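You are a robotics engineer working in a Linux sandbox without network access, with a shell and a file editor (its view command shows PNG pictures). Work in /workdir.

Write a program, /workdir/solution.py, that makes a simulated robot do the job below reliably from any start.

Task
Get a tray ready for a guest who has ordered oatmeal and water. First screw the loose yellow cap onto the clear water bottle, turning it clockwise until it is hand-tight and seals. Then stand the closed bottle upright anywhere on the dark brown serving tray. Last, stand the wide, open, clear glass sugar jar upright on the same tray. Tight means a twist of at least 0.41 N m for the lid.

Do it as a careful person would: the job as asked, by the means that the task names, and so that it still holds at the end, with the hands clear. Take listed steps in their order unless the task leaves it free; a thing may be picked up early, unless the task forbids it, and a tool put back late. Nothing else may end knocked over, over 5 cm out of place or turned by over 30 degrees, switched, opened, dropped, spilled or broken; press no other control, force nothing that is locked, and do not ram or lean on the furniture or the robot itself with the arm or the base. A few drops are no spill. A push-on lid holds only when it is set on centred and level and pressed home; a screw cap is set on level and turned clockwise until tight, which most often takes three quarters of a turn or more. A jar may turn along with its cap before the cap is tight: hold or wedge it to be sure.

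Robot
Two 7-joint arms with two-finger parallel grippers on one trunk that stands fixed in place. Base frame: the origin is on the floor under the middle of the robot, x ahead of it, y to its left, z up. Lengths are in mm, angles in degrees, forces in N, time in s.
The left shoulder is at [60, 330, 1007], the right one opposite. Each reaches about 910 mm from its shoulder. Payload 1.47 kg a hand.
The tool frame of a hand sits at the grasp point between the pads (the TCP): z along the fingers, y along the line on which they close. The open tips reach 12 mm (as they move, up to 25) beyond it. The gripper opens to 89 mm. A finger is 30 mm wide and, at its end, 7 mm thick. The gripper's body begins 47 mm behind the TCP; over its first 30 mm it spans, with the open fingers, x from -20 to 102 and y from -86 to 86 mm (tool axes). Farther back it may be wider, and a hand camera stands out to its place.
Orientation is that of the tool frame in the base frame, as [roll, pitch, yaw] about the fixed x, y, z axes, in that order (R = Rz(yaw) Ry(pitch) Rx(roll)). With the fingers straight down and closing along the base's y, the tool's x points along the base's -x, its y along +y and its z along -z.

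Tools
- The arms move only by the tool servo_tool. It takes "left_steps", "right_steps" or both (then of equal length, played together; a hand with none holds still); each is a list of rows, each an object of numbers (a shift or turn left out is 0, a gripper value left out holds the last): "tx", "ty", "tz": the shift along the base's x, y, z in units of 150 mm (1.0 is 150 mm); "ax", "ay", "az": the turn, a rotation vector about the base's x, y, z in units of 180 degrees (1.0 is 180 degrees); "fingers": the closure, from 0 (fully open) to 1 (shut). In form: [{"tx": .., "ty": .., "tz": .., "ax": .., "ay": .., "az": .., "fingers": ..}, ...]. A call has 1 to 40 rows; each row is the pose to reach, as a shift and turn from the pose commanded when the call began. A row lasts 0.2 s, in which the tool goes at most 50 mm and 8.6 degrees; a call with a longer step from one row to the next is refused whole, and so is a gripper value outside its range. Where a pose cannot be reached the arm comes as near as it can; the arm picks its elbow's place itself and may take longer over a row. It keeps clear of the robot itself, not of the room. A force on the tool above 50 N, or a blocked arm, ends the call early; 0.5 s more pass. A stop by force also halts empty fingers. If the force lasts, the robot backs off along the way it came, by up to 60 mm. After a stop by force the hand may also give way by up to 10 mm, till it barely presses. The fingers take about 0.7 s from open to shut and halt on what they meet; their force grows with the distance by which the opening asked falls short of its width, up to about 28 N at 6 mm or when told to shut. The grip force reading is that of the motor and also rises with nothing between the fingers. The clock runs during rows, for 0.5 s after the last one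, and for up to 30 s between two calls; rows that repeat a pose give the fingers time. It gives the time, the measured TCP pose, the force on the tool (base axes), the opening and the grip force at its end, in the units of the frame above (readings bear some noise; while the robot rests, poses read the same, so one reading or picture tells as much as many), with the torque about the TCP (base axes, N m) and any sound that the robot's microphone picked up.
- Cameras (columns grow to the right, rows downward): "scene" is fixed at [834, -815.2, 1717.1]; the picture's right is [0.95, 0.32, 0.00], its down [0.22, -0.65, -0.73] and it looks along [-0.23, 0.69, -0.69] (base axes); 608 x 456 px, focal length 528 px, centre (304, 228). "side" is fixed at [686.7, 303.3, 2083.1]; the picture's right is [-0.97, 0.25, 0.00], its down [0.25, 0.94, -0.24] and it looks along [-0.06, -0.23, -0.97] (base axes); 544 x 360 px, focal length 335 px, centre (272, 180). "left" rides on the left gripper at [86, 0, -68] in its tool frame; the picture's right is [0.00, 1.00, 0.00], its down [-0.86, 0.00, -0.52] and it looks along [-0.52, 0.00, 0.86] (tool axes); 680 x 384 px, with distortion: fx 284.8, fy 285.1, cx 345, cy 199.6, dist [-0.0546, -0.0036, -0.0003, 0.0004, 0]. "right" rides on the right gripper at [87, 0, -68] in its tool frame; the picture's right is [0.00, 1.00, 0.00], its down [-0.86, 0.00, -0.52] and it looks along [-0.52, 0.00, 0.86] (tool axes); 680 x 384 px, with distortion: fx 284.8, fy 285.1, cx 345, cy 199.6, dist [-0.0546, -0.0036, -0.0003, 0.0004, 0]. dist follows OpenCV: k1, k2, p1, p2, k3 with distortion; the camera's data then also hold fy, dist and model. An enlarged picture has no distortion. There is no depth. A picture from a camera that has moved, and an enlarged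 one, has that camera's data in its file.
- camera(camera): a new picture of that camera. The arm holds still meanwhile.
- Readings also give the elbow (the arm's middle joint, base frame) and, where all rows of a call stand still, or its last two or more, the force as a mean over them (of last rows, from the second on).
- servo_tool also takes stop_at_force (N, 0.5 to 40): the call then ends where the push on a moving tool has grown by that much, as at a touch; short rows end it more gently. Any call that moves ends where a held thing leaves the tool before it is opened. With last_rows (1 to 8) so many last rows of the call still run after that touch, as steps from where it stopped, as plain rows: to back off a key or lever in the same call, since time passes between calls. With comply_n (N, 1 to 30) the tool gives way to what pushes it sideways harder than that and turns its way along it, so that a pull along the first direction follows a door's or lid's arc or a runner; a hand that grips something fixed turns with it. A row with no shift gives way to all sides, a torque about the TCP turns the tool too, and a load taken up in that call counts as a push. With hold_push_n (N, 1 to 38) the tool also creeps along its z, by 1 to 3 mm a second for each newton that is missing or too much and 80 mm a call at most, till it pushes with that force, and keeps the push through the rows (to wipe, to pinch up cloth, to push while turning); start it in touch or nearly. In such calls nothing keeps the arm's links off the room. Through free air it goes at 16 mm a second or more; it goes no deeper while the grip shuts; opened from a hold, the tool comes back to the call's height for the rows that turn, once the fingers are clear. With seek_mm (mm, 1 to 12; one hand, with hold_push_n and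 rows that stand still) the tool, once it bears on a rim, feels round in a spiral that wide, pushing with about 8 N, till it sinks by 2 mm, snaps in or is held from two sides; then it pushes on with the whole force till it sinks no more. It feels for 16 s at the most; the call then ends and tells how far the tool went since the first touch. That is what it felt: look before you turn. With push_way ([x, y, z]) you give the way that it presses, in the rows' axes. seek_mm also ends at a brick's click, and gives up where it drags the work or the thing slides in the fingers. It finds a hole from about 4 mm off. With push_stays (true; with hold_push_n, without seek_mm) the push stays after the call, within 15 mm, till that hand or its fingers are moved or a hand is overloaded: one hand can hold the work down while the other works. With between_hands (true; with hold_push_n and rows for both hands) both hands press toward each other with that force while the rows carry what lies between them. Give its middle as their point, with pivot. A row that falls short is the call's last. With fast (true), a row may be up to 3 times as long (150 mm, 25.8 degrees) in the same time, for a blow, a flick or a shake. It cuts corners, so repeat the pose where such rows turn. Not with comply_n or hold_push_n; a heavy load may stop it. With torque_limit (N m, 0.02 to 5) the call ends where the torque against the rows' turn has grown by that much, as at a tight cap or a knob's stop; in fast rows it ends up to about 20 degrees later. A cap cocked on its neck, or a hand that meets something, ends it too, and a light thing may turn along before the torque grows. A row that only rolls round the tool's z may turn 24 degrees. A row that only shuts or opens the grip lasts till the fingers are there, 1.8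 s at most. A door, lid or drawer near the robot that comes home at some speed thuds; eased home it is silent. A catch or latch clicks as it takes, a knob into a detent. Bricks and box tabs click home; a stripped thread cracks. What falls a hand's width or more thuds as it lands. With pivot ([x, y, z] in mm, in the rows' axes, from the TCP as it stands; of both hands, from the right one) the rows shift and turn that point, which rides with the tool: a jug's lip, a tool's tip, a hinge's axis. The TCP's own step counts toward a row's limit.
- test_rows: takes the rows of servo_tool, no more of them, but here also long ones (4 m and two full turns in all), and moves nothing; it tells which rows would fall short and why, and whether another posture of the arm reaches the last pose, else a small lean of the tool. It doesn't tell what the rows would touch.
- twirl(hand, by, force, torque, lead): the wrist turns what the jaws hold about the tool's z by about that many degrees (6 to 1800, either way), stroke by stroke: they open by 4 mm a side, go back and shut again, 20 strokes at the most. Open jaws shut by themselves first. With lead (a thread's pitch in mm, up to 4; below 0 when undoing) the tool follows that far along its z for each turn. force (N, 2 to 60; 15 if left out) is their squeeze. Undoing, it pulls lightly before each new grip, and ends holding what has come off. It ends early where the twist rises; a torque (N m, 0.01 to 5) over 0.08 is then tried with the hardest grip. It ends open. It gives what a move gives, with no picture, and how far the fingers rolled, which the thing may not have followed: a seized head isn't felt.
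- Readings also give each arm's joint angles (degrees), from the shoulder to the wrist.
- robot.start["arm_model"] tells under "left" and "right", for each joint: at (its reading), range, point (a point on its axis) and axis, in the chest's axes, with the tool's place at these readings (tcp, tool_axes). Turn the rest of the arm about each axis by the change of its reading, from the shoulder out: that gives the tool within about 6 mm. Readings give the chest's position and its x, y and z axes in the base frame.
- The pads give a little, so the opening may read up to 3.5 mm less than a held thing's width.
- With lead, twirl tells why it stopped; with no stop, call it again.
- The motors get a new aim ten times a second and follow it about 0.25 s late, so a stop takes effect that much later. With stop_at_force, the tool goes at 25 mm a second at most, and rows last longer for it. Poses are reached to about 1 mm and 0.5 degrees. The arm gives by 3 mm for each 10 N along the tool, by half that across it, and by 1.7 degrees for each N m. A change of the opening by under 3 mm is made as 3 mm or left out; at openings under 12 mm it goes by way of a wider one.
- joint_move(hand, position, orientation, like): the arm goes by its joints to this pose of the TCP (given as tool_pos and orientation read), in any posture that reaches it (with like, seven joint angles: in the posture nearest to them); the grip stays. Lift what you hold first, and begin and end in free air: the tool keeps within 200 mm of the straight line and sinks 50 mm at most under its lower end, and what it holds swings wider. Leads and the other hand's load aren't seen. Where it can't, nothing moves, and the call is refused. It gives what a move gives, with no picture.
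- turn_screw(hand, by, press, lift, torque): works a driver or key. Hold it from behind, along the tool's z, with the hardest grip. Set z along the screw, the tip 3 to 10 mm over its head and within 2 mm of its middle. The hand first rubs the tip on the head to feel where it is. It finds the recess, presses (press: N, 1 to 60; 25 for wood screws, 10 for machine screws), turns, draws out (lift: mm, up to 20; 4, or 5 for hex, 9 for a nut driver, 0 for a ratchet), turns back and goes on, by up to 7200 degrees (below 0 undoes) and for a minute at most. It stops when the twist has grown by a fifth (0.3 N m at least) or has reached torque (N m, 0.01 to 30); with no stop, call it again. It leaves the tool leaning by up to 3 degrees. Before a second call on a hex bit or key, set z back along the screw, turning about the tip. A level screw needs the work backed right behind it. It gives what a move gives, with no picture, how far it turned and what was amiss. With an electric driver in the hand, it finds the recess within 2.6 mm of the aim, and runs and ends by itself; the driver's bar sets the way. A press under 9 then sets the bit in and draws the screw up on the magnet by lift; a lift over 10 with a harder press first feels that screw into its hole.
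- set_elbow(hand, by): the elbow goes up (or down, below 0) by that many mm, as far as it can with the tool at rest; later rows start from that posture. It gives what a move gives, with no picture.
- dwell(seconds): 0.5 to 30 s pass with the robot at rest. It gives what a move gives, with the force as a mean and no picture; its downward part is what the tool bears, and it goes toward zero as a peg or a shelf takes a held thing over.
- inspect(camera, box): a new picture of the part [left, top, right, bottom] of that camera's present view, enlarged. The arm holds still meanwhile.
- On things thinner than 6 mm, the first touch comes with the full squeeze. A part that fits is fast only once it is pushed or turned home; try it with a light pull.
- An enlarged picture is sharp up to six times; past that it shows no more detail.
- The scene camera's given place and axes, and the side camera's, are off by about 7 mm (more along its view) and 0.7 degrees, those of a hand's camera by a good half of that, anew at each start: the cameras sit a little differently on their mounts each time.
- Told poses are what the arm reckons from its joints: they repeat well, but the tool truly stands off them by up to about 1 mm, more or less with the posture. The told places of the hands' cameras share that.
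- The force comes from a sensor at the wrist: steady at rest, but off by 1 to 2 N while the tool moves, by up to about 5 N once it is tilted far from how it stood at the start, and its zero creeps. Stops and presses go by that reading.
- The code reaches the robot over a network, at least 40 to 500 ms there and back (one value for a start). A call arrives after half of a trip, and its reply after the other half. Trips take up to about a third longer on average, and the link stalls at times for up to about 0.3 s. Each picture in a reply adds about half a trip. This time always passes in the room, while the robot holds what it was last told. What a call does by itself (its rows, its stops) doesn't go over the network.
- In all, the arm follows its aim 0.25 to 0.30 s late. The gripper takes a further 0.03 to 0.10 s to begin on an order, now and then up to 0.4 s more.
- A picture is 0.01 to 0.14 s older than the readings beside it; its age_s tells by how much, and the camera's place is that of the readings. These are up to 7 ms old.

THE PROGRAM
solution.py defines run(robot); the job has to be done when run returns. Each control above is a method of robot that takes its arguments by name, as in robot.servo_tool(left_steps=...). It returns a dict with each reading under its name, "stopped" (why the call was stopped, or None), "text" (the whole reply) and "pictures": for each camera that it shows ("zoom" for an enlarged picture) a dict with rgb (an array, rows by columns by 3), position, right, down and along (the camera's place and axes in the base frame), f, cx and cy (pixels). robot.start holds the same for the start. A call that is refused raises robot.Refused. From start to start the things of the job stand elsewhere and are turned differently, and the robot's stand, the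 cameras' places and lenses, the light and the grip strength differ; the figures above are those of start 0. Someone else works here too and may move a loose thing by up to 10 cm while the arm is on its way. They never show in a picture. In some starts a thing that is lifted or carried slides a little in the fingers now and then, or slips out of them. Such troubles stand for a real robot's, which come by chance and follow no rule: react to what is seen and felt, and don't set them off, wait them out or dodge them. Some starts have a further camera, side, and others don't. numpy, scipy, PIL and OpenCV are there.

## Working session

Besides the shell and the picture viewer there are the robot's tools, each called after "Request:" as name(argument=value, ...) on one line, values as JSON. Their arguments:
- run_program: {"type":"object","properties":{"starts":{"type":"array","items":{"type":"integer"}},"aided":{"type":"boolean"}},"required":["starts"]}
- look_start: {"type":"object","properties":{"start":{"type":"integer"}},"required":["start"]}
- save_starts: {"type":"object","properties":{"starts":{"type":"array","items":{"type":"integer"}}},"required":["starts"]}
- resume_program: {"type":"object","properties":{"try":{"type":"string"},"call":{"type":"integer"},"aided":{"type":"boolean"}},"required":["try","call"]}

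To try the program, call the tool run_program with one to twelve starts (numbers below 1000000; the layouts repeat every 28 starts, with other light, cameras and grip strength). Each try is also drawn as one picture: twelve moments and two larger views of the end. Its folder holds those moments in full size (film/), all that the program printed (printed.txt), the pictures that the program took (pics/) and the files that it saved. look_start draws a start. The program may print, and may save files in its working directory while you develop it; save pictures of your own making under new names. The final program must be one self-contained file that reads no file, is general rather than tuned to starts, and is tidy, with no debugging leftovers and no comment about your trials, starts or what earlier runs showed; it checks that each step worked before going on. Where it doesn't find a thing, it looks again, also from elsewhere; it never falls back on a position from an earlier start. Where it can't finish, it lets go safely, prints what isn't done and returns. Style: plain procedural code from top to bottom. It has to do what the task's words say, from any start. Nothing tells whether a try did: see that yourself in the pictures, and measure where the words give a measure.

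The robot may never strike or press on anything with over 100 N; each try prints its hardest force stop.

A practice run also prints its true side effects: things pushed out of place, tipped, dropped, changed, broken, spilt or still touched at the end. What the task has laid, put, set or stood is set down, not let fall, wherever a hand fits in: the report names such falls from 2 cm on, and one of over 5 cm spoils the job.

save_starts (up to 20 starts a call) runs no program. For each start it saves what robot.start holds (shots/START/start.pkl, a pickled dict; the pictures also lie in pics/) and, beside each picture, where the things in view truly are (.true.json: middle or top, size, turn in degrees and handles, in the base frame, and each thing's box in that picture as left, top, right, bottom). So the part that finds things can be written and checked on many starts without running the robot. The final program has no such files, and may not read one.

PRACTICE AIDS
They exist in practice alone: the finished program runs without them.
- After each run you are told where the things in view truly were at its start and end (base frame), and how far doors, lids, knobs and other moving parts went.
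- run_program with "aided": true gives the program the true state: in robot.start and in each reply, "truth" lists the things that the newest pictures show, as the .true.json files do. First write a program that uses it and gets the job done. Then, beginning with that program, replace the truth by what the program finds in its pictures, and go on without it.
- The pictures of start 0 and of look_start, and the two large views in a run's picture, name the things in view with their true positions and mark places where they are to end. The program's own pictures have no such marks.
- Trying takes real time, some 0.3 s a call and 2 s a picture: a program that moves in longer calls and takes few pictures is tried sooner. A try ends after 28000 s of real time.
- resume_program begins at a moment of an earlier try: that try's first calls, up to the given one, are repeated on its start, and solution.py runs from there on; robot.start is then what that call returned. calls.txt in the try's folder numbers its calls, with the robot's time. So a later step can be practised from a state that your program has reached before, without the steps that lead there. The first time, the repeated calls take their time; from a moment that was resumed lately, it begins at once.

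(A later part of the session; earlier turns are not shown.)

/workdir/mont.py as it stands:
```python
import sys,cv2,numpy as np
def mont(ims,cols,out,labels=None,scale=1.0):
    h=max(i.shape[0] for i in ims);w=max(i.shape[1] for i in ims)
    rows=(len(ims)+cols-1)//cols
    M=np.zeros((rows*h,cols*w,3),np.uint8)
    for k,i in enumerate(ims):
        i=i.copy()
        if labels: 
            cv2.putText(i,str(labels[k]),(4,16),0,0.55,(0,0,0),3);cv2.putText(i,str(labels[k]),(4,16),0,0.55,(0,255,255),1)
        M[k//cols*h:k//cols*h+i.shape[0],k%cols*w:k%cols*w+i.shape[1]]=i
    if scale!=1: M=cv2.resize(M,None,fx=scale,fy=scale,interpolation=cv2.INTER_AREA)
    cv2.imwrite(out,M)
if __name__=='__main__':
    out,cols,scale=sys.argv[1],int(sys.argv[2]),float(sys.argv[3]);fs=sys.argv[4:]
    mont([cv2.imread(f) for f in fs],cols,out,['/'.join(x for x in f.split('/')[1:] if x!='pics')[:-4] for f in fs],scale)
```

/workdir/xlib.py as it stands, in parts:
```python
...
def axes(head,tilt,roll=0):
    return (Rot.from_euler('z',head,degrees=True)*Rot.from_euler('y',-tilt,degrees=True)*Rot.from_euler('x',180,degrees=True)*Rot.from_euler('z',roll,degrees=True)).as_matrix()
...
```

View /workdir/v/a.png

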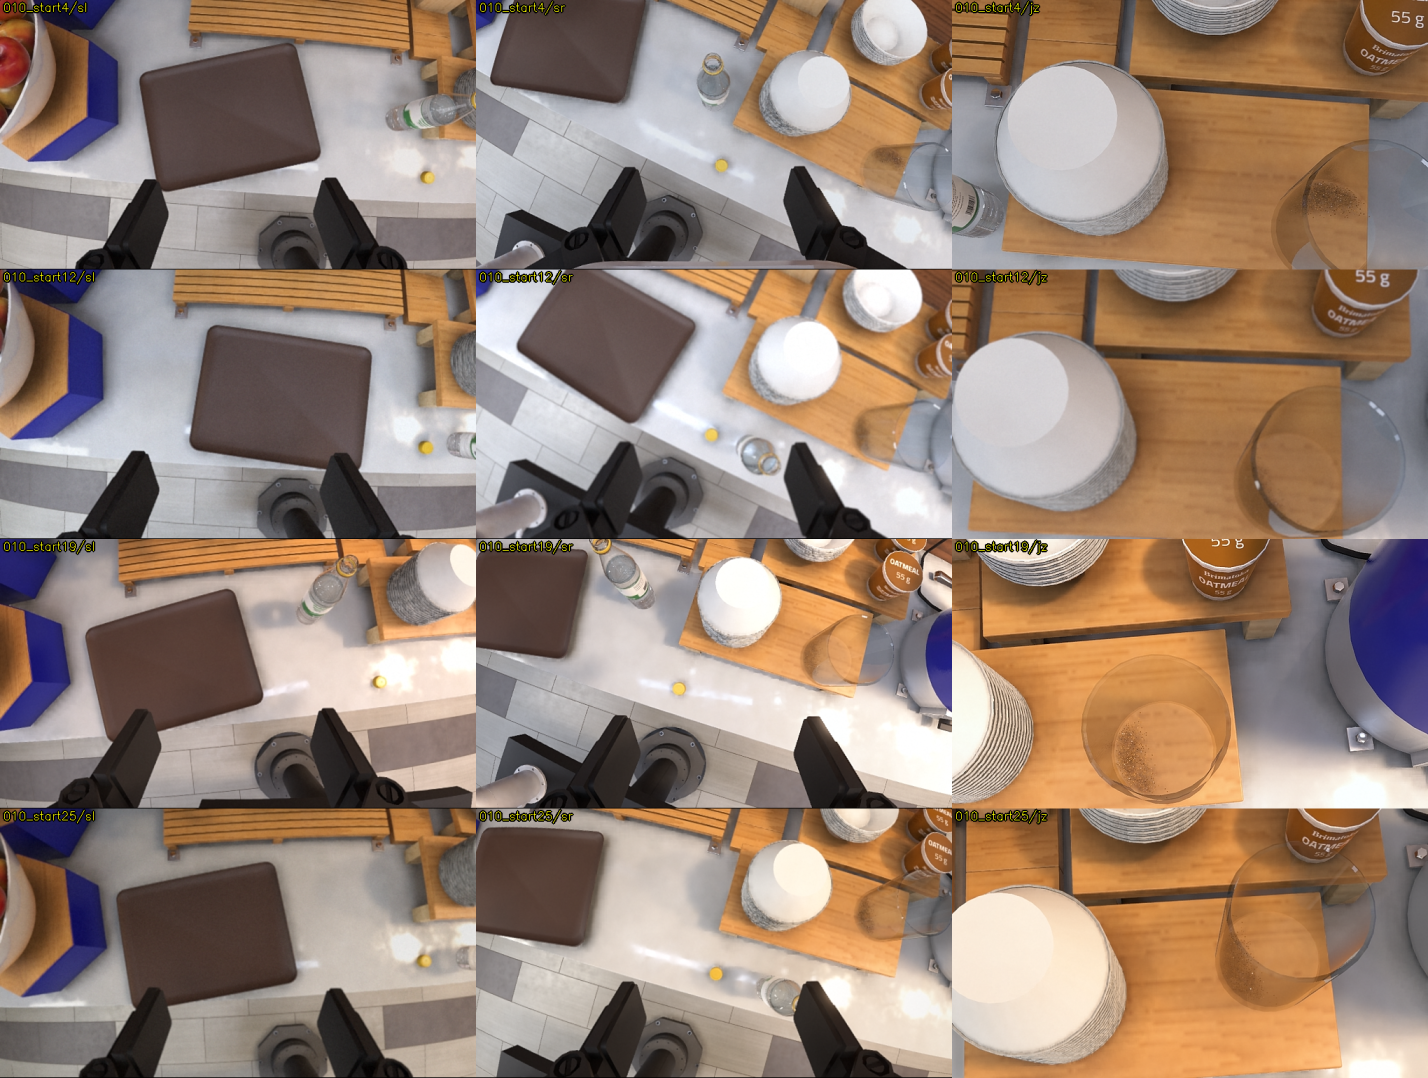

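```bash
cd /workdir; mkdir -p src; cat > src/a_head.py <<'E'
"""Screw the cap onto the water bottle, then stand the bottle and the sugar jar on the tray.

Lengths are in mm, angles in degrees, forces in N. The place of a thing is the middle of its foot.
"""
import cv2
import numpy as np
from scipy import ndimage, optimize, stats
from scipy.spatial.transform import Rotation

UP = np.array([0.0, 0.0, 1.0])
SHOULDER = {"left": np.array([60.0, 330.0, 1007.0]), "right": np.array([60.0, -330.0, 1007.0])}
LENS = np.array([86.0, 0.0, -68.0])          # hand camera, in the tool frame

CAP_RADIUS, CAP_HEIGHT = 16.0, 13.0
BOTTLE_RADIUS, BOTTLE_HEIGHT = 32.0, 213.0
RING_RADIUS, RING_HEIGHT = 15.5, 198.5       # yellow ring on the bottle's neck
JAR_RADIUS, JAR_HEIGHT = 59.0, 110.0
TRAY_FLOOR, TRAY_RIM, RISER_TOP = 8.0, 18.0, 70.0
E
cat > src/b_geom.py <<'E'


# ---------------------------------------------------------------- pictures

def project(pic, points):
    """Pixels at which points of the base frame appear."""
    d = np.asarray(points, float) - pic["position"]
    depth = np.maximum(d @ pic["along"], 1.0)
    x, y = d @ pic["right"] / depth, d @ pic["down"] / depth
    k1, k2, p1, p2, k3 = pic.get("dist", np.zeros(5))
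    r = np.minimum(x * x + y * y, 3.0)
    gain = 1 + k1 * r + k2 * r ** 2 + k3 * r ** 3
    u = x * gain + 2 * p1 * x * y + p2 * (r + 2 * x * x)
    v = y * gain + p1 * (r + 2 * y * y) + 2 * p2 * x * y
    return np.stack([pic["cx"] + pic["f"] * u, pic["cy"] + pic.get("fy", pic["f"]) * v], -1)


def sample(pic, image, points, outside=0.0):
    """Values of an image at a two-dimensional array of points."""
    pixels = np.clip(project(pic, points), -9, 9999).astype(np.float32)
    return cv2.remap(image, pixels, None, cv2.INTER_LINEAR, borderValue=(outside,) * 3)


def level_grid(centre, half, step):
    """Level grid of points round centre; rows run along x, columns along y."""
    xs, ys = (np.arange(-h, h + step / 2, step) for h in np.broadcast_to(half, 2))
    return np.stack(np.meshgrid(xs, ys, [0.0], indexing="ij"), -1)[:, :, 0] + centre


def circle(radius, height, count):
    turn = np.arange(count) * 2 * np.pi / count
    return np.stack([radius * np.cos(turn), radius * np.sin(turn), np.full(count, float(height))], -1)


def climb(score, start, step):
    """The nearest peak of a score, and its height."""
    simplex = np.vstack([start, start + np.eye(len(start)) * step])
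    found = optimize.minimize(lambda x: -score(x), start, method="Nelder-Mead",
                              options={"initial_simplex": simplex, "xatol": 0.03, "fatol": 1e-4})
    return found.x, -found.fun
E
cat > data.py <<'E'
import pickle,glob,json,numpy as np,cv2
from scipy.spatial.transform import Rotation
from mont import mont
np.set_printoptions(precision=1,suppress=True,linewidth=200)
ST=[1,3,4,6,8,12,13,14,19,25,26,27]
def L(s,n): return pickle.load(open(f'runs/010_start{s}/{n}.pkl','rb'))
def tool(p,h): return np.array(p['state'][h+'_tool_pos']),Rotation.from_euler('xyz',p['state'][h+'_orientation'],degrees=True).as_matrix()
def foot(s,n):
    t=L(s,'kz')['state']['T'][n];return np.array(t['centre'][:2]+[t['foot_top_z'][0]])
E
cat > t1.py <<'E'
from data import *
exec(open('src/a_head.py').read()+open('src/b_geom.py').read())
ims=[]
for s in ST[:4]:
    p=L(s,'fr');t,R=tool(p,'right');im=(255*(p['rgb'][:,:,::-1]/255.)**0.6).astype(np.uint8).copy()
    for sg in (-1,1):
        P=np.array([[15,51.4,-10],[15,51.4,12],[15,44.4,12],[-15,44.4,12],[-15,44.4,-20]])*[1,sg,1]
        cv2.polylines(im,[project(p,t+P@R.T).round().astype(np.int32)],False,(0,0,255))
    ims.append(im)
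mont(ims,2,'v/a.png')
for s in ST: 
    p=L(s,'sr');t,R=tool(p,'right');print(s,p['f'],p['cx'],p['cy'],p['rgb'].shape,p['model'],list(p['dist'].round(3).tolist()),(p['position']-t)@R,p['along']@R*100)
E
python3 t1.py
```

```text
1 284.8 345.0 199.6 (384, 680, 3) radial [-0.055, -0.004, -0.0, 0.0, 0.0] [ 85.7  -0.8 -67.5] [-51.7  -0.1  85.6]
3 284.8 345.0 199.6 (384, 680, 3) radial [-0.055, -0.004, -0.0, 0.0, 0.0] [ 85.8  -0.6 -67.2] [-51.8  -0.   85.6]
4 284.8 345.0 199.6 (384, 680, 3) radial [-0.055, -0.004, -0.0, 0.0, 0.0] [ 84.8  -0.5 -65.8] [-51.7  -0.   85.6]
6 284.8 345.0 199.6 (384, 680, 3) radial [-0.055, -0.004, -0.0, 0.0, 0.0] [ 85.9  -0.7 -67.6] [-51.7  -0.1  85.6]
8 284.8 345.0 199.6 (384, 680, 3) radial [-0.055, -0.004, -0.0, 0.0, 0.0] [ 85.8  -0.5 -68. ] [-51.7  -0.   85.6]
12 284.8 345.0 199.6 (384, 680, 3) radial [-0.055, -0.004, -0.0, 0.0, 0.0] [ 85.5  -0.7 -67.8] [-51.7  -0.   85.6]
13 284.8 345.0 199.6 (384, 680, 3) radial [-0.055, -0.004, -0.0, 0.0, 0.0] [ 85.8  -0.6 -67.5] [-51.7   0.1  85.6]
14 284.8 345.0 199.6 (384, 680, 3) radial [-0.055, -0.004, -0.0, 0.0, 0.0] [ 87.4  -0.9 -66.7] [-51.6  -0.1  85.6]
19 284.8 345.0 199.6 (384, 680, 3) radial [-0.055, -0.004, -0.0, 0.0, 0.0] [ 85.8  -0.5 -67.8] [-51.8   0.1  85.5]
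25 284.8 345.0 199.6 (384, 680, 3) radial [-0.055, -0.004, -0.0, 0.0, 0.0] [ 85.5  -0.6 -67.6] [-51.7   0.2  85.6]
26 284.8 345.0 199.6 (384, 680, 3) radial [-0.055, -0.004, -0.0, 0.0, 0.0] [ 85.8  -0.8 -67.7] [-51.8  -0.   85.6]
27 284.8 345.0 199.6 (384, 680, 3) radial [-0.055, -0.004, -0.0, 0.0, 0.0] [ 86.1  -0.9 -67.7] [-51.6  -0.   85.6]
```

View /workdir/v/a.png

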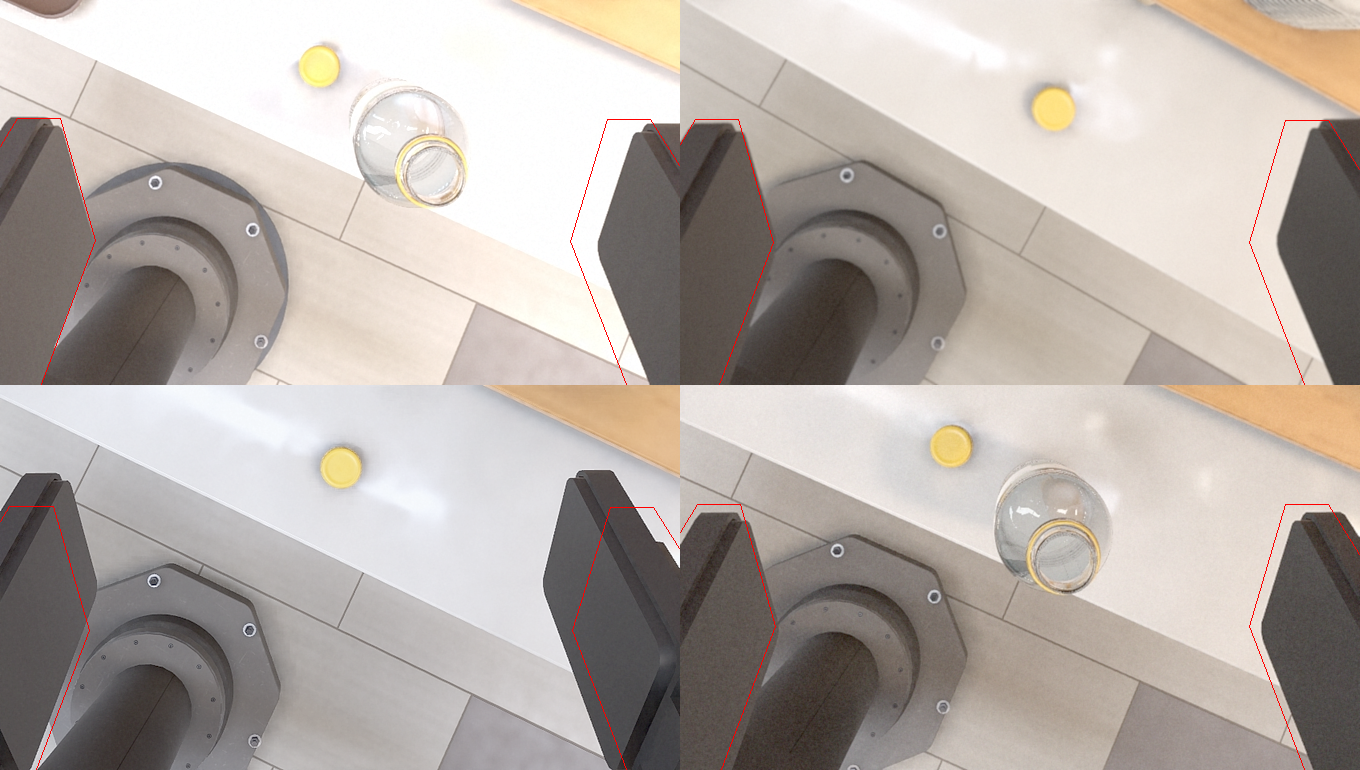

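```bash
cd /workdir; cat > src/c_see.py <<'E'


def tints(pic):
    """Smoothed logarithms of a picture's red, green and blue."""
    return cv2.split(np.log(cv2.GaussianBlur(pic["rgb"].astype(np.float32), (0, 0), 0.7) + 15))


def yellowness(pic):
    """High on the cap and the neck's ring, near zero on wood, tray and counter."""
    red, green, blue = tints(pic)
    return np.clip(green - blue - 1.3 * np.abs(red - green), -0.05, 0.4)


def mount_error(pics, position, axes, width):
    """Shift of a hand camera on its mount (tool axes), from where its own fingertips appear."""
    light = np.max([p["rgb"].max(2) for p in pics], 0).astype(np.float32)
    light = np.minimum(light, 130)
    s = np.linspace(0.15, 0.85, 8)[:, None]
    edges = [([15, 5.5, 12], [15, 1.5, 12], [0.7, 0, 0.7]),
             ([15, 0, 12], [-15, 0, 12], [0, -1, 0]),
             ([-15, 0, 12], [-15, 0, -15], [0, -1, 0])]
    points = np.vstack([(a + s * np.subtract(b, a) + [0, width / 2, 0]) * [1, side, 1]
                        for side in (1, -1) for a, b, _ in edges])
    outward = np.vstack([np.tile(out, (len(s), 1)) * [1, side, 1] for side in (1, -1) for _, _, out in edges])

    def contrast(shifts, reach):
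        at = points - np.reshape(shifts, (-1, 1, 3))
        beside, on = (sample(pics[-1], light, position + (at + k * outward) @ axes.T) for k in (reach, -reach))
        return np.sqrt(np.maximum(beside - on, 0)).mean(1)

    shifts = np.mgrid[-12:13:1.5, -12:13:1.5, -12:13:1.5].reshape(3, -1).T
    return climb(lambda x: contrast(x, 0.6)[0], shifts[contrast(shifts, 1.2).argmax()], 0.7)[0]
E
cat > t1.py <<'E'
from data import *
import time
exec(''.join(open('src/'+f+'.py').read() for f in ('a_head','b_geom','c_see')))
ME={}
for s in ST:
    d=pickle.load(open(f'shots/{s}/start.pkl','rb'))
    for h in ('left','right'):
        p=L(s,'s'+h[0]);ME[s,h]=mount_error([d['pictures'][h],p],*tool(p,h),88.8)
        print(s,h,ME[s,h],mount_error([p],*tool(p,h),88.8),end='  ')
    p=L(s,'sr');p['position']=p['position']+tool(p,'right')[1]@ME[s,'right']
    r,g,b=tints(p);B=foot(s,'water bottle')
    v=[sample(p,im,(B+circle(15,199,24))[None])[0] for im in (r-g,g-b)]
    print(np.percentile(v[0],[50,80])*100,np.percentile(v[1],[50,80])*100)
A=np.array(list(ME.values()));print(A.mean(0),A.std(0))
pickle.dump(ME,open('me.pkl','wb'))
A=[]
for s in range(40):
    d=pickle.load(open(f'shots/{s}/start.pkl','rb'))
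    for h in ('left','right'): A.append(mount_error([d['pictures'][h]],*tool({'state':d},h),88.8))
print(np.median(A,0),np.mean(A,0),np.std(A,0))
ims=[]
for s in (1,4,12,19):
    for n in ('sr','sl','j'):
        ims.append(cv2.cvtColor(((yellowness(L(s,n))+.05)*560).astype(np.uint8),cv2.COLOR_GRAY2BGR))
mont(ims,3,'v/a.png',scale=.7)
E
python3 t1.py
```

```text
1 left [-1.   1.1 -3.6] [-1.   1.1 -3.7]  1 right [-4.3 -1.8  5.5] [-4.1 -1.9  5.2]  [15. 18.] [28.3 31.5]
3 left [-5.1  5.8  3.2] [-5.1  5.8  3.1]  3 right [-3.8 -2.4  4.5] [-3.6 -2.6  4.1]  [14.1 16.2] [22.9 29.8]
4 left [-0.4  1.7 -0.3] [-0.3  1.7 -0.4]  4 right [  1.9   2.3 -11.2] [  2.    2.2 -11.4]  [ 6.5 11.5] [10.5 20.6]
6 left [-2.6 -1.   3.2] [-2.6 -0.9  3.1]  6 right [-0.  -1.2  1.8] [ 0.2 -1.3  1.6]  [12.3 15.2] [17.8 28. ]
8 left [-0.6  1.6 -0.4] [-0.6  1.7 -0.4]  8 right [ 3.5 -2.5 -3.2] [ 3.6 -2.6 -3.3]  [14.5 17.7] [21.8 28.3]
12 left [-6.8  2.3  9.4] [-6.8  2.3  9.4]  12 right [ 0.8  3.6 -3.6] [ 1.   3.5 -3.8]  [ 6.4 12.6] [10.2 20.5]
13 left [-1.1  3.8  3.9] [-1.   3.8  3.8]  13 right [ 1.  -3.8  7.2] [ 1.2 -3.9  7. ]  [10.1 12.9] [15.5 29. ]
14 left [ 1.4 -0.4 -5.4] [ 1.3 -0.4 -5.4]  14 right [-7.1  2.5  0.2] [-6.9  2.2 -0.1]  [21.4 24.2] [38.  48.8]
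19 left [-6.1  4.3 -0.3] [-5.9  4.2 -0.4]  19 right [-3.5  1.   4.6] [-3.4  1.   4.4]  [ 7.4 18.9] [ 6.6 37.5]
25 left [ 0.1 -0.9  0.5] [-0.  -0.9  0.5]  25 right [-2.2 -1.  -0.2] [-2.  -1.1 -0.4]  [10.6 12.6] [ 8.8 15.5]
26 left [-2.   0.4  2.3] [-2.   0.4  2.2]  26 right [ 4.5  6.5 -3.4] [ 4.7  6.4 -3.9]  [6.2 9.9] [12.5 22.5]
27 left [-8.1  1.6  5.8] [-8.   1.6  5.7]  27 right [ 0.  -3.7 -4.7] [ 0.4 -3.8 -5.1]  [10.4 14.2] [17.  33.9]
[-1.7  0.8  0.7] [3.3 2.7 4.6]
[-1.   1.   0.5] [-0.8  1.2  0.9] [3.6 2.6 4.3]
```

View /workdir/v/a.png

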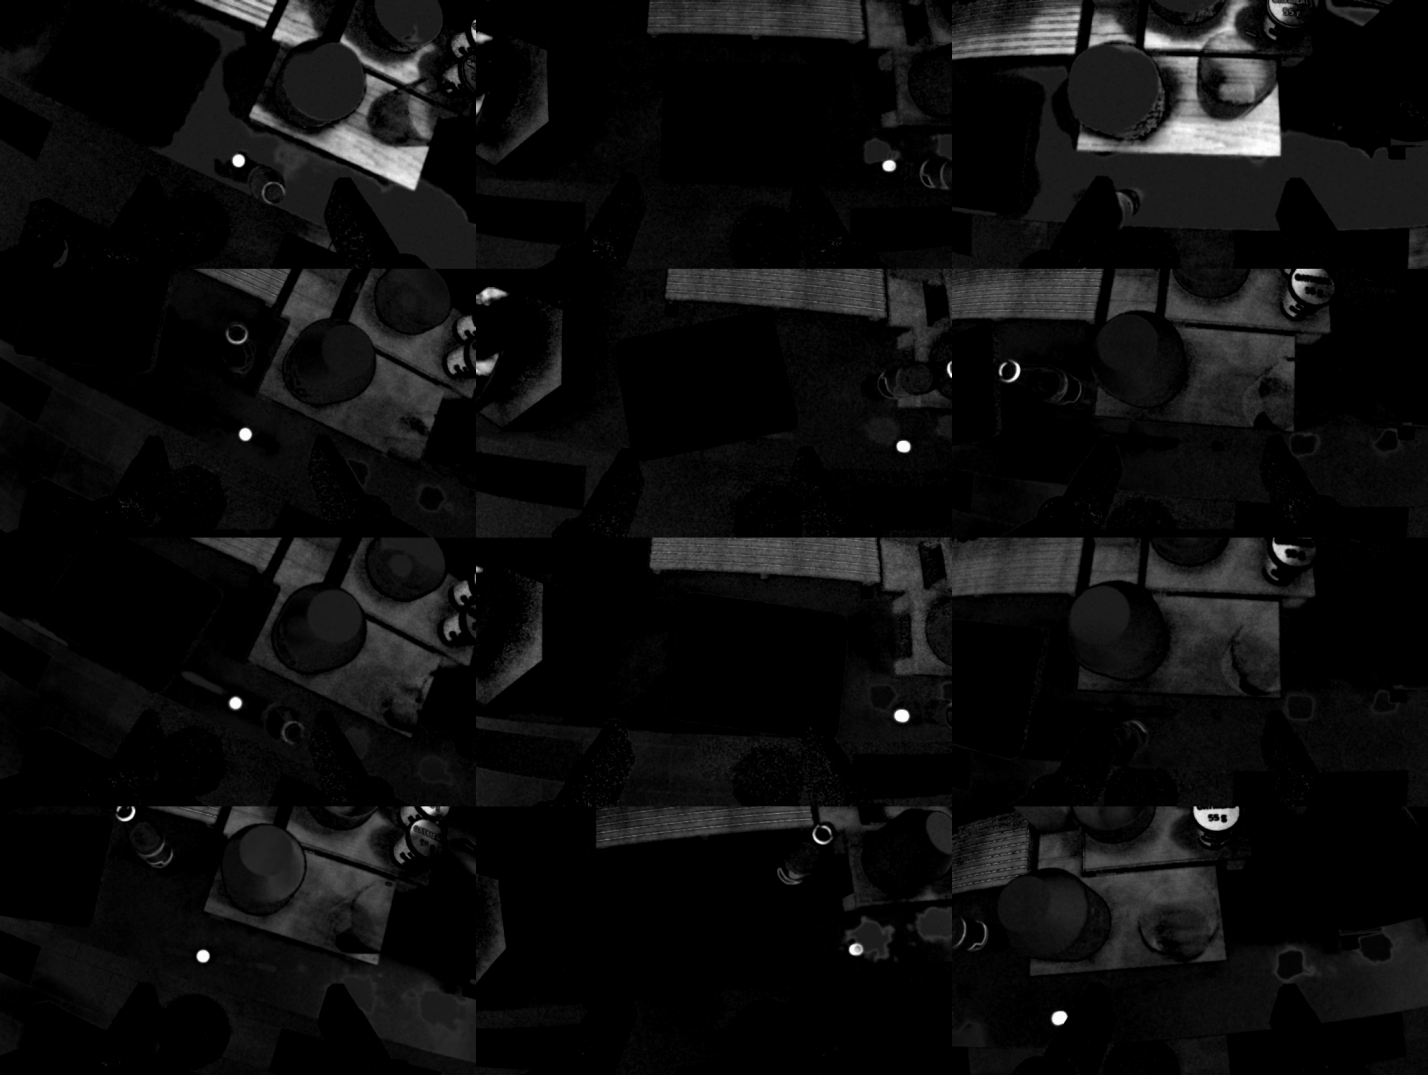

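```bash
cd /workdir; sed -i 's/-12:13:1.5, -12:13:1.5, -12:13:1.5/-15:16:1.5, -15:16:1.5, -18:19:1.5/' src/c_see.py
cat >> src/c_see.py <<'E'


def unit(v):
    return v / (np.linalg.norm(v, axis=-1, keepdims=True) + 1e-9)


def outline_score(pics, radius, low, high, reach):
    """Score for feet of an upright yellow cylinder: yellow inside its outline and none outside."""
    images = [yellowness(pic) for pic in pics]
    spokes = circle(1.0, 0.0, 24)

    def score(feet):
        feet = np.reshape(feet, (-1, 1, 3))
        total = 0.0
        for pic, image in zip(pics, images):
            ray = feet + radius * spokes + UP * (low + high) / 2 - pic["position"]
            far = (ray * spokes).sum(-1, keepdims=True) > 0
            points = feet + radius * spokes + UP * np.where(far, high, low)
            outward = unit(np.cross(ray, np.cross(UP, spokes)))
            sides = unit(np.cross(UP, feet - pic["position"])) * np.repeat([1, -1], 3)[:, None]
            levels = np.tile(np.linspace(low, high, 5)[1:4], 2)[:, None]
            points = np.concatenate([points, feet + radius * sides + UP * levels], 1)
            outward = np.concatenate([outward, sides], 1)
            inner, outer = (sample(pic, image, points + k * outward, np.nan) for k in (-reach, reach))
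            step = np.nan_to_num(inner - outer)
            total = total + (step / (np.abs(step) + 0.15)).mean(1)
        return total / len(pics)
    return score


def jar_score(pics, reach):
    """Score for feet of the jar: edges, however faint, that follow both its rim and its bottom."""
    images = [np.log(cv2.GaussianBlur(pic["rgb"].astype(np.float32), (0, 0), 0.8 * reach) + 25) for pic in pics]
    spokes = circle(reach, 0.0, 48)

    def score(feet):
        feet = np.reshape(feet, (-1, 1, 3))
        total = []
        for ring in (circle(JAR_RADIUS, JAR_HEIGHT, 48), circle(JAR_FLOOR_RADIUS, JAR_FLOOR, 48)):
            for pic, image in zip(pics, images):
                across, along = (np.abs(sample(pic, image, feet + ring + d, np.nan)
                                        - sample(pic, image, feet + ring - d, np.nan)).mean(-1)
                                 for d in (spokes, np.cross(UP, spokes)))
                total.append(np.nan_to_num((across - along) / (across + along + 0.012)).mean(1))
        rim, floor = np.reshape(total, (2, len(pics), -1)).mean(1)
        return 0.45 * rim + 0.25 * floor + 0.3 * np.minimum(rim, floor)
    return score


def best_of(score, candidates):
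    """The candidate with the highest score."""
    candidates = np.reshape(candidates, (-1, 3))
    scores = np.concatenate([score(candidates[i:i + 4000]) for i in range(0, len(candidates), 4000)])
    return candidates[scores.argmax()]


def refine(score, foot, free=2):
    """Climb from a foot in its first two or three coordinates; gives the foot and its score."""
    found, height = climb(lambda x: score(np.r_[x, foot[free:]])[0], foot[:free], 1.0)
    return np.r_[found, foot[free:]], height
E
echo "JAR_FLOOR_RADIUS, JAR_FLOOR = 50.0, 3.0" >> src/a_head.py
cat >> data.py <<'E'
ME=pickle.load(open('me.pkl','rb'))
def C(s,n):
    h='left' if n in('sl','fl') else 'right';p=L(s,n);p['position']=p['position']+tool(p,h)[1]@ME[s,h];return p
E
cat > t1.py <<'E'
from data import *
import time
exec(''.join(open('src/'+f+'.py').read() for f in ('a_head','b_geom','c_see')))
P={110:[],3:[]};rs=np.arange(42,64.)
for s in ST:
    sl,sr=C(s,'sl'),C(s,'sr');B=foot(s,'water bottle');J=foot(s,'brown sugar jar')
    try: Cp=foot(s,'lid')
    except KeyError: Cp=np.zeros(3)*np.nan
    t=time.time()
    g=level_grid([640,-60,B[2]],[180,340],4)
    c=best_of(outline_score([sr],16,0,13,3),g);c,q=refine(outline_score([sr],16,0,13,1.5),c)
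    c3,q3=refine(outline_score([sr,sl],16,0,13,3),c,3)
    g=level_grid([640,-60,B[2]],[180,340],2)
    sc=outline_score([sr],15.5,196,200.5,1.3);b=best_of(sc,g);b,qb=refine(sc,b)
    g=g.reshape(-1,3);b2=best_of(sc,g[np.linalg.norm(g-B,axis=1)>12])
    print(s,'cap',c-Cp,round(q,2),c3-Cp,round(c3[2]-B[2],1),'bot',b-B,round(qb,2),sc(b2).round(2)*100,round(time.time()-t))
    p=C(s,'kz');J2,q=refine(jar_score([p],1.2),best_of(jar_score([p],1.2),level_grid(J,5,1)))
    im=np.log(cv2.GaussianBlur(p['rgb'].astype(np.float32),(0,0),1)+25).mean(2)
    for h in P: P[h].append([np.median(sample(p,im,(J2+circle(r+.5,h,90))[None])-sample(p,im,(J2+circle(r-.5,h,90))[None])) for r in rs])
print(rs)
for h in P: print(h,np.mean(P[h],0)*100)
E
python3 t1.py
```

```text
1 cap [nan nan nan] 0.6 [nan nan nan] -4.5 bot [  97.  -185.3    0. ] 0.31 [30.] 1
3 cap [2.2 2.1 0. ] 0.55 [ 2.2  1.7 -1.5] -1.5 bot [-0.2  1.6  0. ] 0.33 [19.] 1
4 cap [nan nan nan] 0.61 [nan nan nan] 1.1 bot [-1.1  2.4  0. ] 0.36 [20.] 1
6 cap [3.4 3.1 0. ] 0.55 [1.3 3.2 3.5] 3.5 bot [ 273.8 -196.     0. ] 0.27 [27.] 1
8 cap [3.5 3.  0. ] 0.6 [ 3.1  2.5 -4.4] -4.4 bot [1.2 1.3 0. ] 0.28 [20.] 1
12 cap [0.7 1.4 0. ] 0.52 [-3.9  1.2 -0.2] -0.2 bot [ 245.2 -179.2    0. ] 0.26 [25.] 1
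13 cap [ 0.4 -0.7  0. ] 0.6 [ 0.7 -0.7 -4.7] -4.7 bot [ 2.2 -2.5  0. ] 0.48 [21.] 1
14 cap [nan nan nan] 0.51 [nan nan nan] -9.0 bot [ 1.2 -2.8  0. ] 0.53 [19.] 1
19 cap [ 1.8 -1.9  0. ] 0.6 [ 2.7 -1.4 -3.4] -3.4 bot [-0.4 -4.8  0. ] 0.39 [20.] 1
25 cap [nan nan nan] 0.62 [nan nan nan] 5.8 bot [  4.5 128.4   0. ] 0.21 [20.] 1
26 cap [1.1 3.8 0. ] 0.55 [3.4 3.9 5.9] 5.9 bot [1.6 3.7 0. ] 0.27 [20.] 1
27 cap [2.4 1.2 0. ] 0.49 [  1.1   5.2 -20.4] -20.4 bot [ 1.1 -1.4  0. ] 0.35 [20.] 1
[42. 43. 44. 45. 46. 47. 48. 49. 50. 51. 52. 53. 54. 55. 56. 57. 58. 59. 60. 61. 62. 63.]
110 [ 0.2  0.2  0.3  0.2  0.3  0.4  0.4  0.4  0.4  0.5  0.5  0.5  1.2  3.8  2.3  0.2  1.6  6.7  3.4  0.2  0.  -0. ]
3 [-0.  -0.   0.   0.1  0.2  0.3  0.4  0.6  0.7  0.7  0.2 -1.4 -3.2 -2.6 -3.1 -4.  -2.2 -0.3  0.   0.   0.1  0.1]
```

```bash
cd /workdir; python3 - <<'E'
s=open('src/c_see.py').read()
s=s.replace('''def outline_score(pics, radius, low, high, reach):
    """Score for feet of an upright yellow cylinder: yellow inside its outline and none outside."""''','''def outline_score(pics, radius, low, high, reach, band=None):
    """Score for feet of an upright yellow cylinder or band: yellow within its outline, none beyond."""''')
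s=s.replace('''            step = np.nan_to_num(inner - outer)
''','''            if band:
                outer = np.maximum(outer, sample(pic, image, points - (band + reach) * outward, np.nan))
            step = np.nan_to_num(inner - outer)
''')
a=s.index('def jar_score');b=s.index('def best_of')
s=s[:a]+'''def jar_score(pics, reach):
    """Score for feet of the jar: its wall dims what lies behind, from the bottom up to the rim."""
    images = [np.log(cv2.GaussianBlur(pic["rgb"].astype(np.float32), (0, 0), 1.0) + 25).mean(2) for pic in pics]
    spokes = circle(1.0, 0.0, 48)

    def score(feet):
        feet = np.reshape(feet, (-1, 1, 3))
        parts = []
        for radius, height, sign in ((JAR_RADIUS - 1.8, JAR_HEIGHT, 1), (JAR_RADIUS - 3.5, 3.0, -1)):
            points = feet + radius * spokes + UP * height
            for pic, image in zip(pics, images):
                across, along = (sample(pic, image, points + reach * d, np.nan)
                                 - sample(pic, image, points - reach * d, np.nan)
                                 for d in (spokes, np.cross(UP, spokes)))
                across *= sign * np.sign(((points - pic["position"]) * spokes).sum(-1))
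                parts.append(np.nan_to_num(across / (np.abs(across) + 2 * np.abs(along) + 0.02)).mean(1))
        rim, bottom = np.reshape(parts, (2, len(pics), -1)).mean(1)
        return 0.4 * rim + 0.2 * bottom + 0.4 * np.minimum(rim, bottom)
    return score


'''+s[b:]
open('src/c_see.py','w').write(s)
s=open('src/a_head.py').read().replace("JAR_FLOOR_RADIUS, JAR_FLOOR = 50.0, 3.0\n","");open('src/a_head.py','w').write(s)
E
cat > t1.py <<'E'
from data import *
import time
exec(''.join(open('src/'+f+'.py').read() for f in ('a_head','b_geom','c_see')))
for s in ST:
    sl,sr=C(s,'sl'),C(s,'sr');B=foot(s,'water bottle');J=foot(s,'brown sugar jar');o=[]
    g=level_grid([640,-60,865],[180,340],2).reshape(-1,3)
    for pics in ([sr],[C(s,'srz')],[C(s,'fr')]):
        sc=outline_score(pics,15.5,196,200.5,1.3,5);b=best_of(sc,level_grid([B[0],B[1],865],12,2));b,qb=refine(sc,b,3)
        b2=best_of(sc,g[np.linalg.norm(g-b,axis=1)>12])
        o+=['%.2f/%.2f'%(qb,refine(sc,b2,3)[1])]
    for n,st in (('j',3),('kz',2)):
        g=level_grid([750,-380,J[2]],[190,250],st).reshape(-1,3)
        sc=jar_score([C(s,n)],3);j,q=refine(sc,best_of(sc,g));j2=best_of(sc,g[np.linalg.norm(g-J,axis=1)>15])
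        o+=[n,(j-J)[:2],'%.2f/%.2f'%(q,sc(j2)[0])]
    o+=[refine(jar_score([C(s,'j'),C(s,'kz')],3),j,3)[0]-J]
    print(s,*o)
E
python3 t1.py
```

```text
1 0.34/0.34 0.00/0.06 0.58/0.11 j [ 3.2 -4.7] 0.26/0.19 kz [ 1.1 -1.4] 0.62/0.18 [ 0.6 -1.9  0.9]
3 0.34/0.34 0.46/0.46 0.00/0.05 j [ 4.7 -3.6] 0.28/0.18 kz [ 0.9 -0.1] 0.73/0.18 [ 3.5 -0.3  5.8]
4 0.38/0.37 0.50/0.13 0.00/0.07 j [5.1 1. ] 0.28/0.22 kz [1.7 1.3] 0.75/0.21 [2.7 1.1 0.6]
6 0.11/0.07 0.00/0.07 0.53/0.13 j [3.6 0.3] 0.42/0.18 kz [1.6 0. ] 0.74/0.21 [ 2.9 -0.2  0.9]
8 0.38/0.08 0.56/0.11 0.01/0.09 j [ 4.2 -0.3] 0.40/0.19 kz [2.4 0.1] 0.76/0.22 [2.6 0.  0.2]
12 0.22/0.22 0.00/0.08 0.49/0.49 j [1.5 0.2] 0.36/0.18 kz [1.3 0. ] 0.75/0.17 [ 1.5 -0.   0.5]
13 0.48/0.48 0.48/0.48 0.00/0.07 j [-0.4 -2.1] 0.56/0.21 kz [ 0.4 -1. ] 0.69/0.17 [ 0.1 -1.3  0.2]
14 0.53/0.50 0.49/0.12 0.00/0.07 j [ 1.1 -1.9] 0.32/0.23 kz [ 0.8 -1.8] 0.61/0.21 [ 1.  -1.9 -1.2]
19 0.37/0.09 0.00/0.09 0.00/0.08 j [ 1.1 -0.8] 0.59/0.22 kz [ 0. -1.] 0.74/0.18 [ 0.3 -0.9  0.6]
25 0.12/0.06 0.00/0.06 0.15/0.09 j [4.  0.5] 0.43/0.19 kz [0.2 1.6] 0.64/0.19 [-0.3  1.8 -0.5]
26 0.29/0.05 0.00/0.06 0.50/0.13 j [2.9 1.2] 0.44/0.27 kz [1.  0.7] 0.67/0.25 [1.3 0.8 0.1]
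27 0.33/0.08 0.51/0.13 0.00/0.08 j [2.7 0.4] 0.31/0.28 kz [1.8 0.3] 0.73/0.17 [ 2.2  0.4 -1.2]
```

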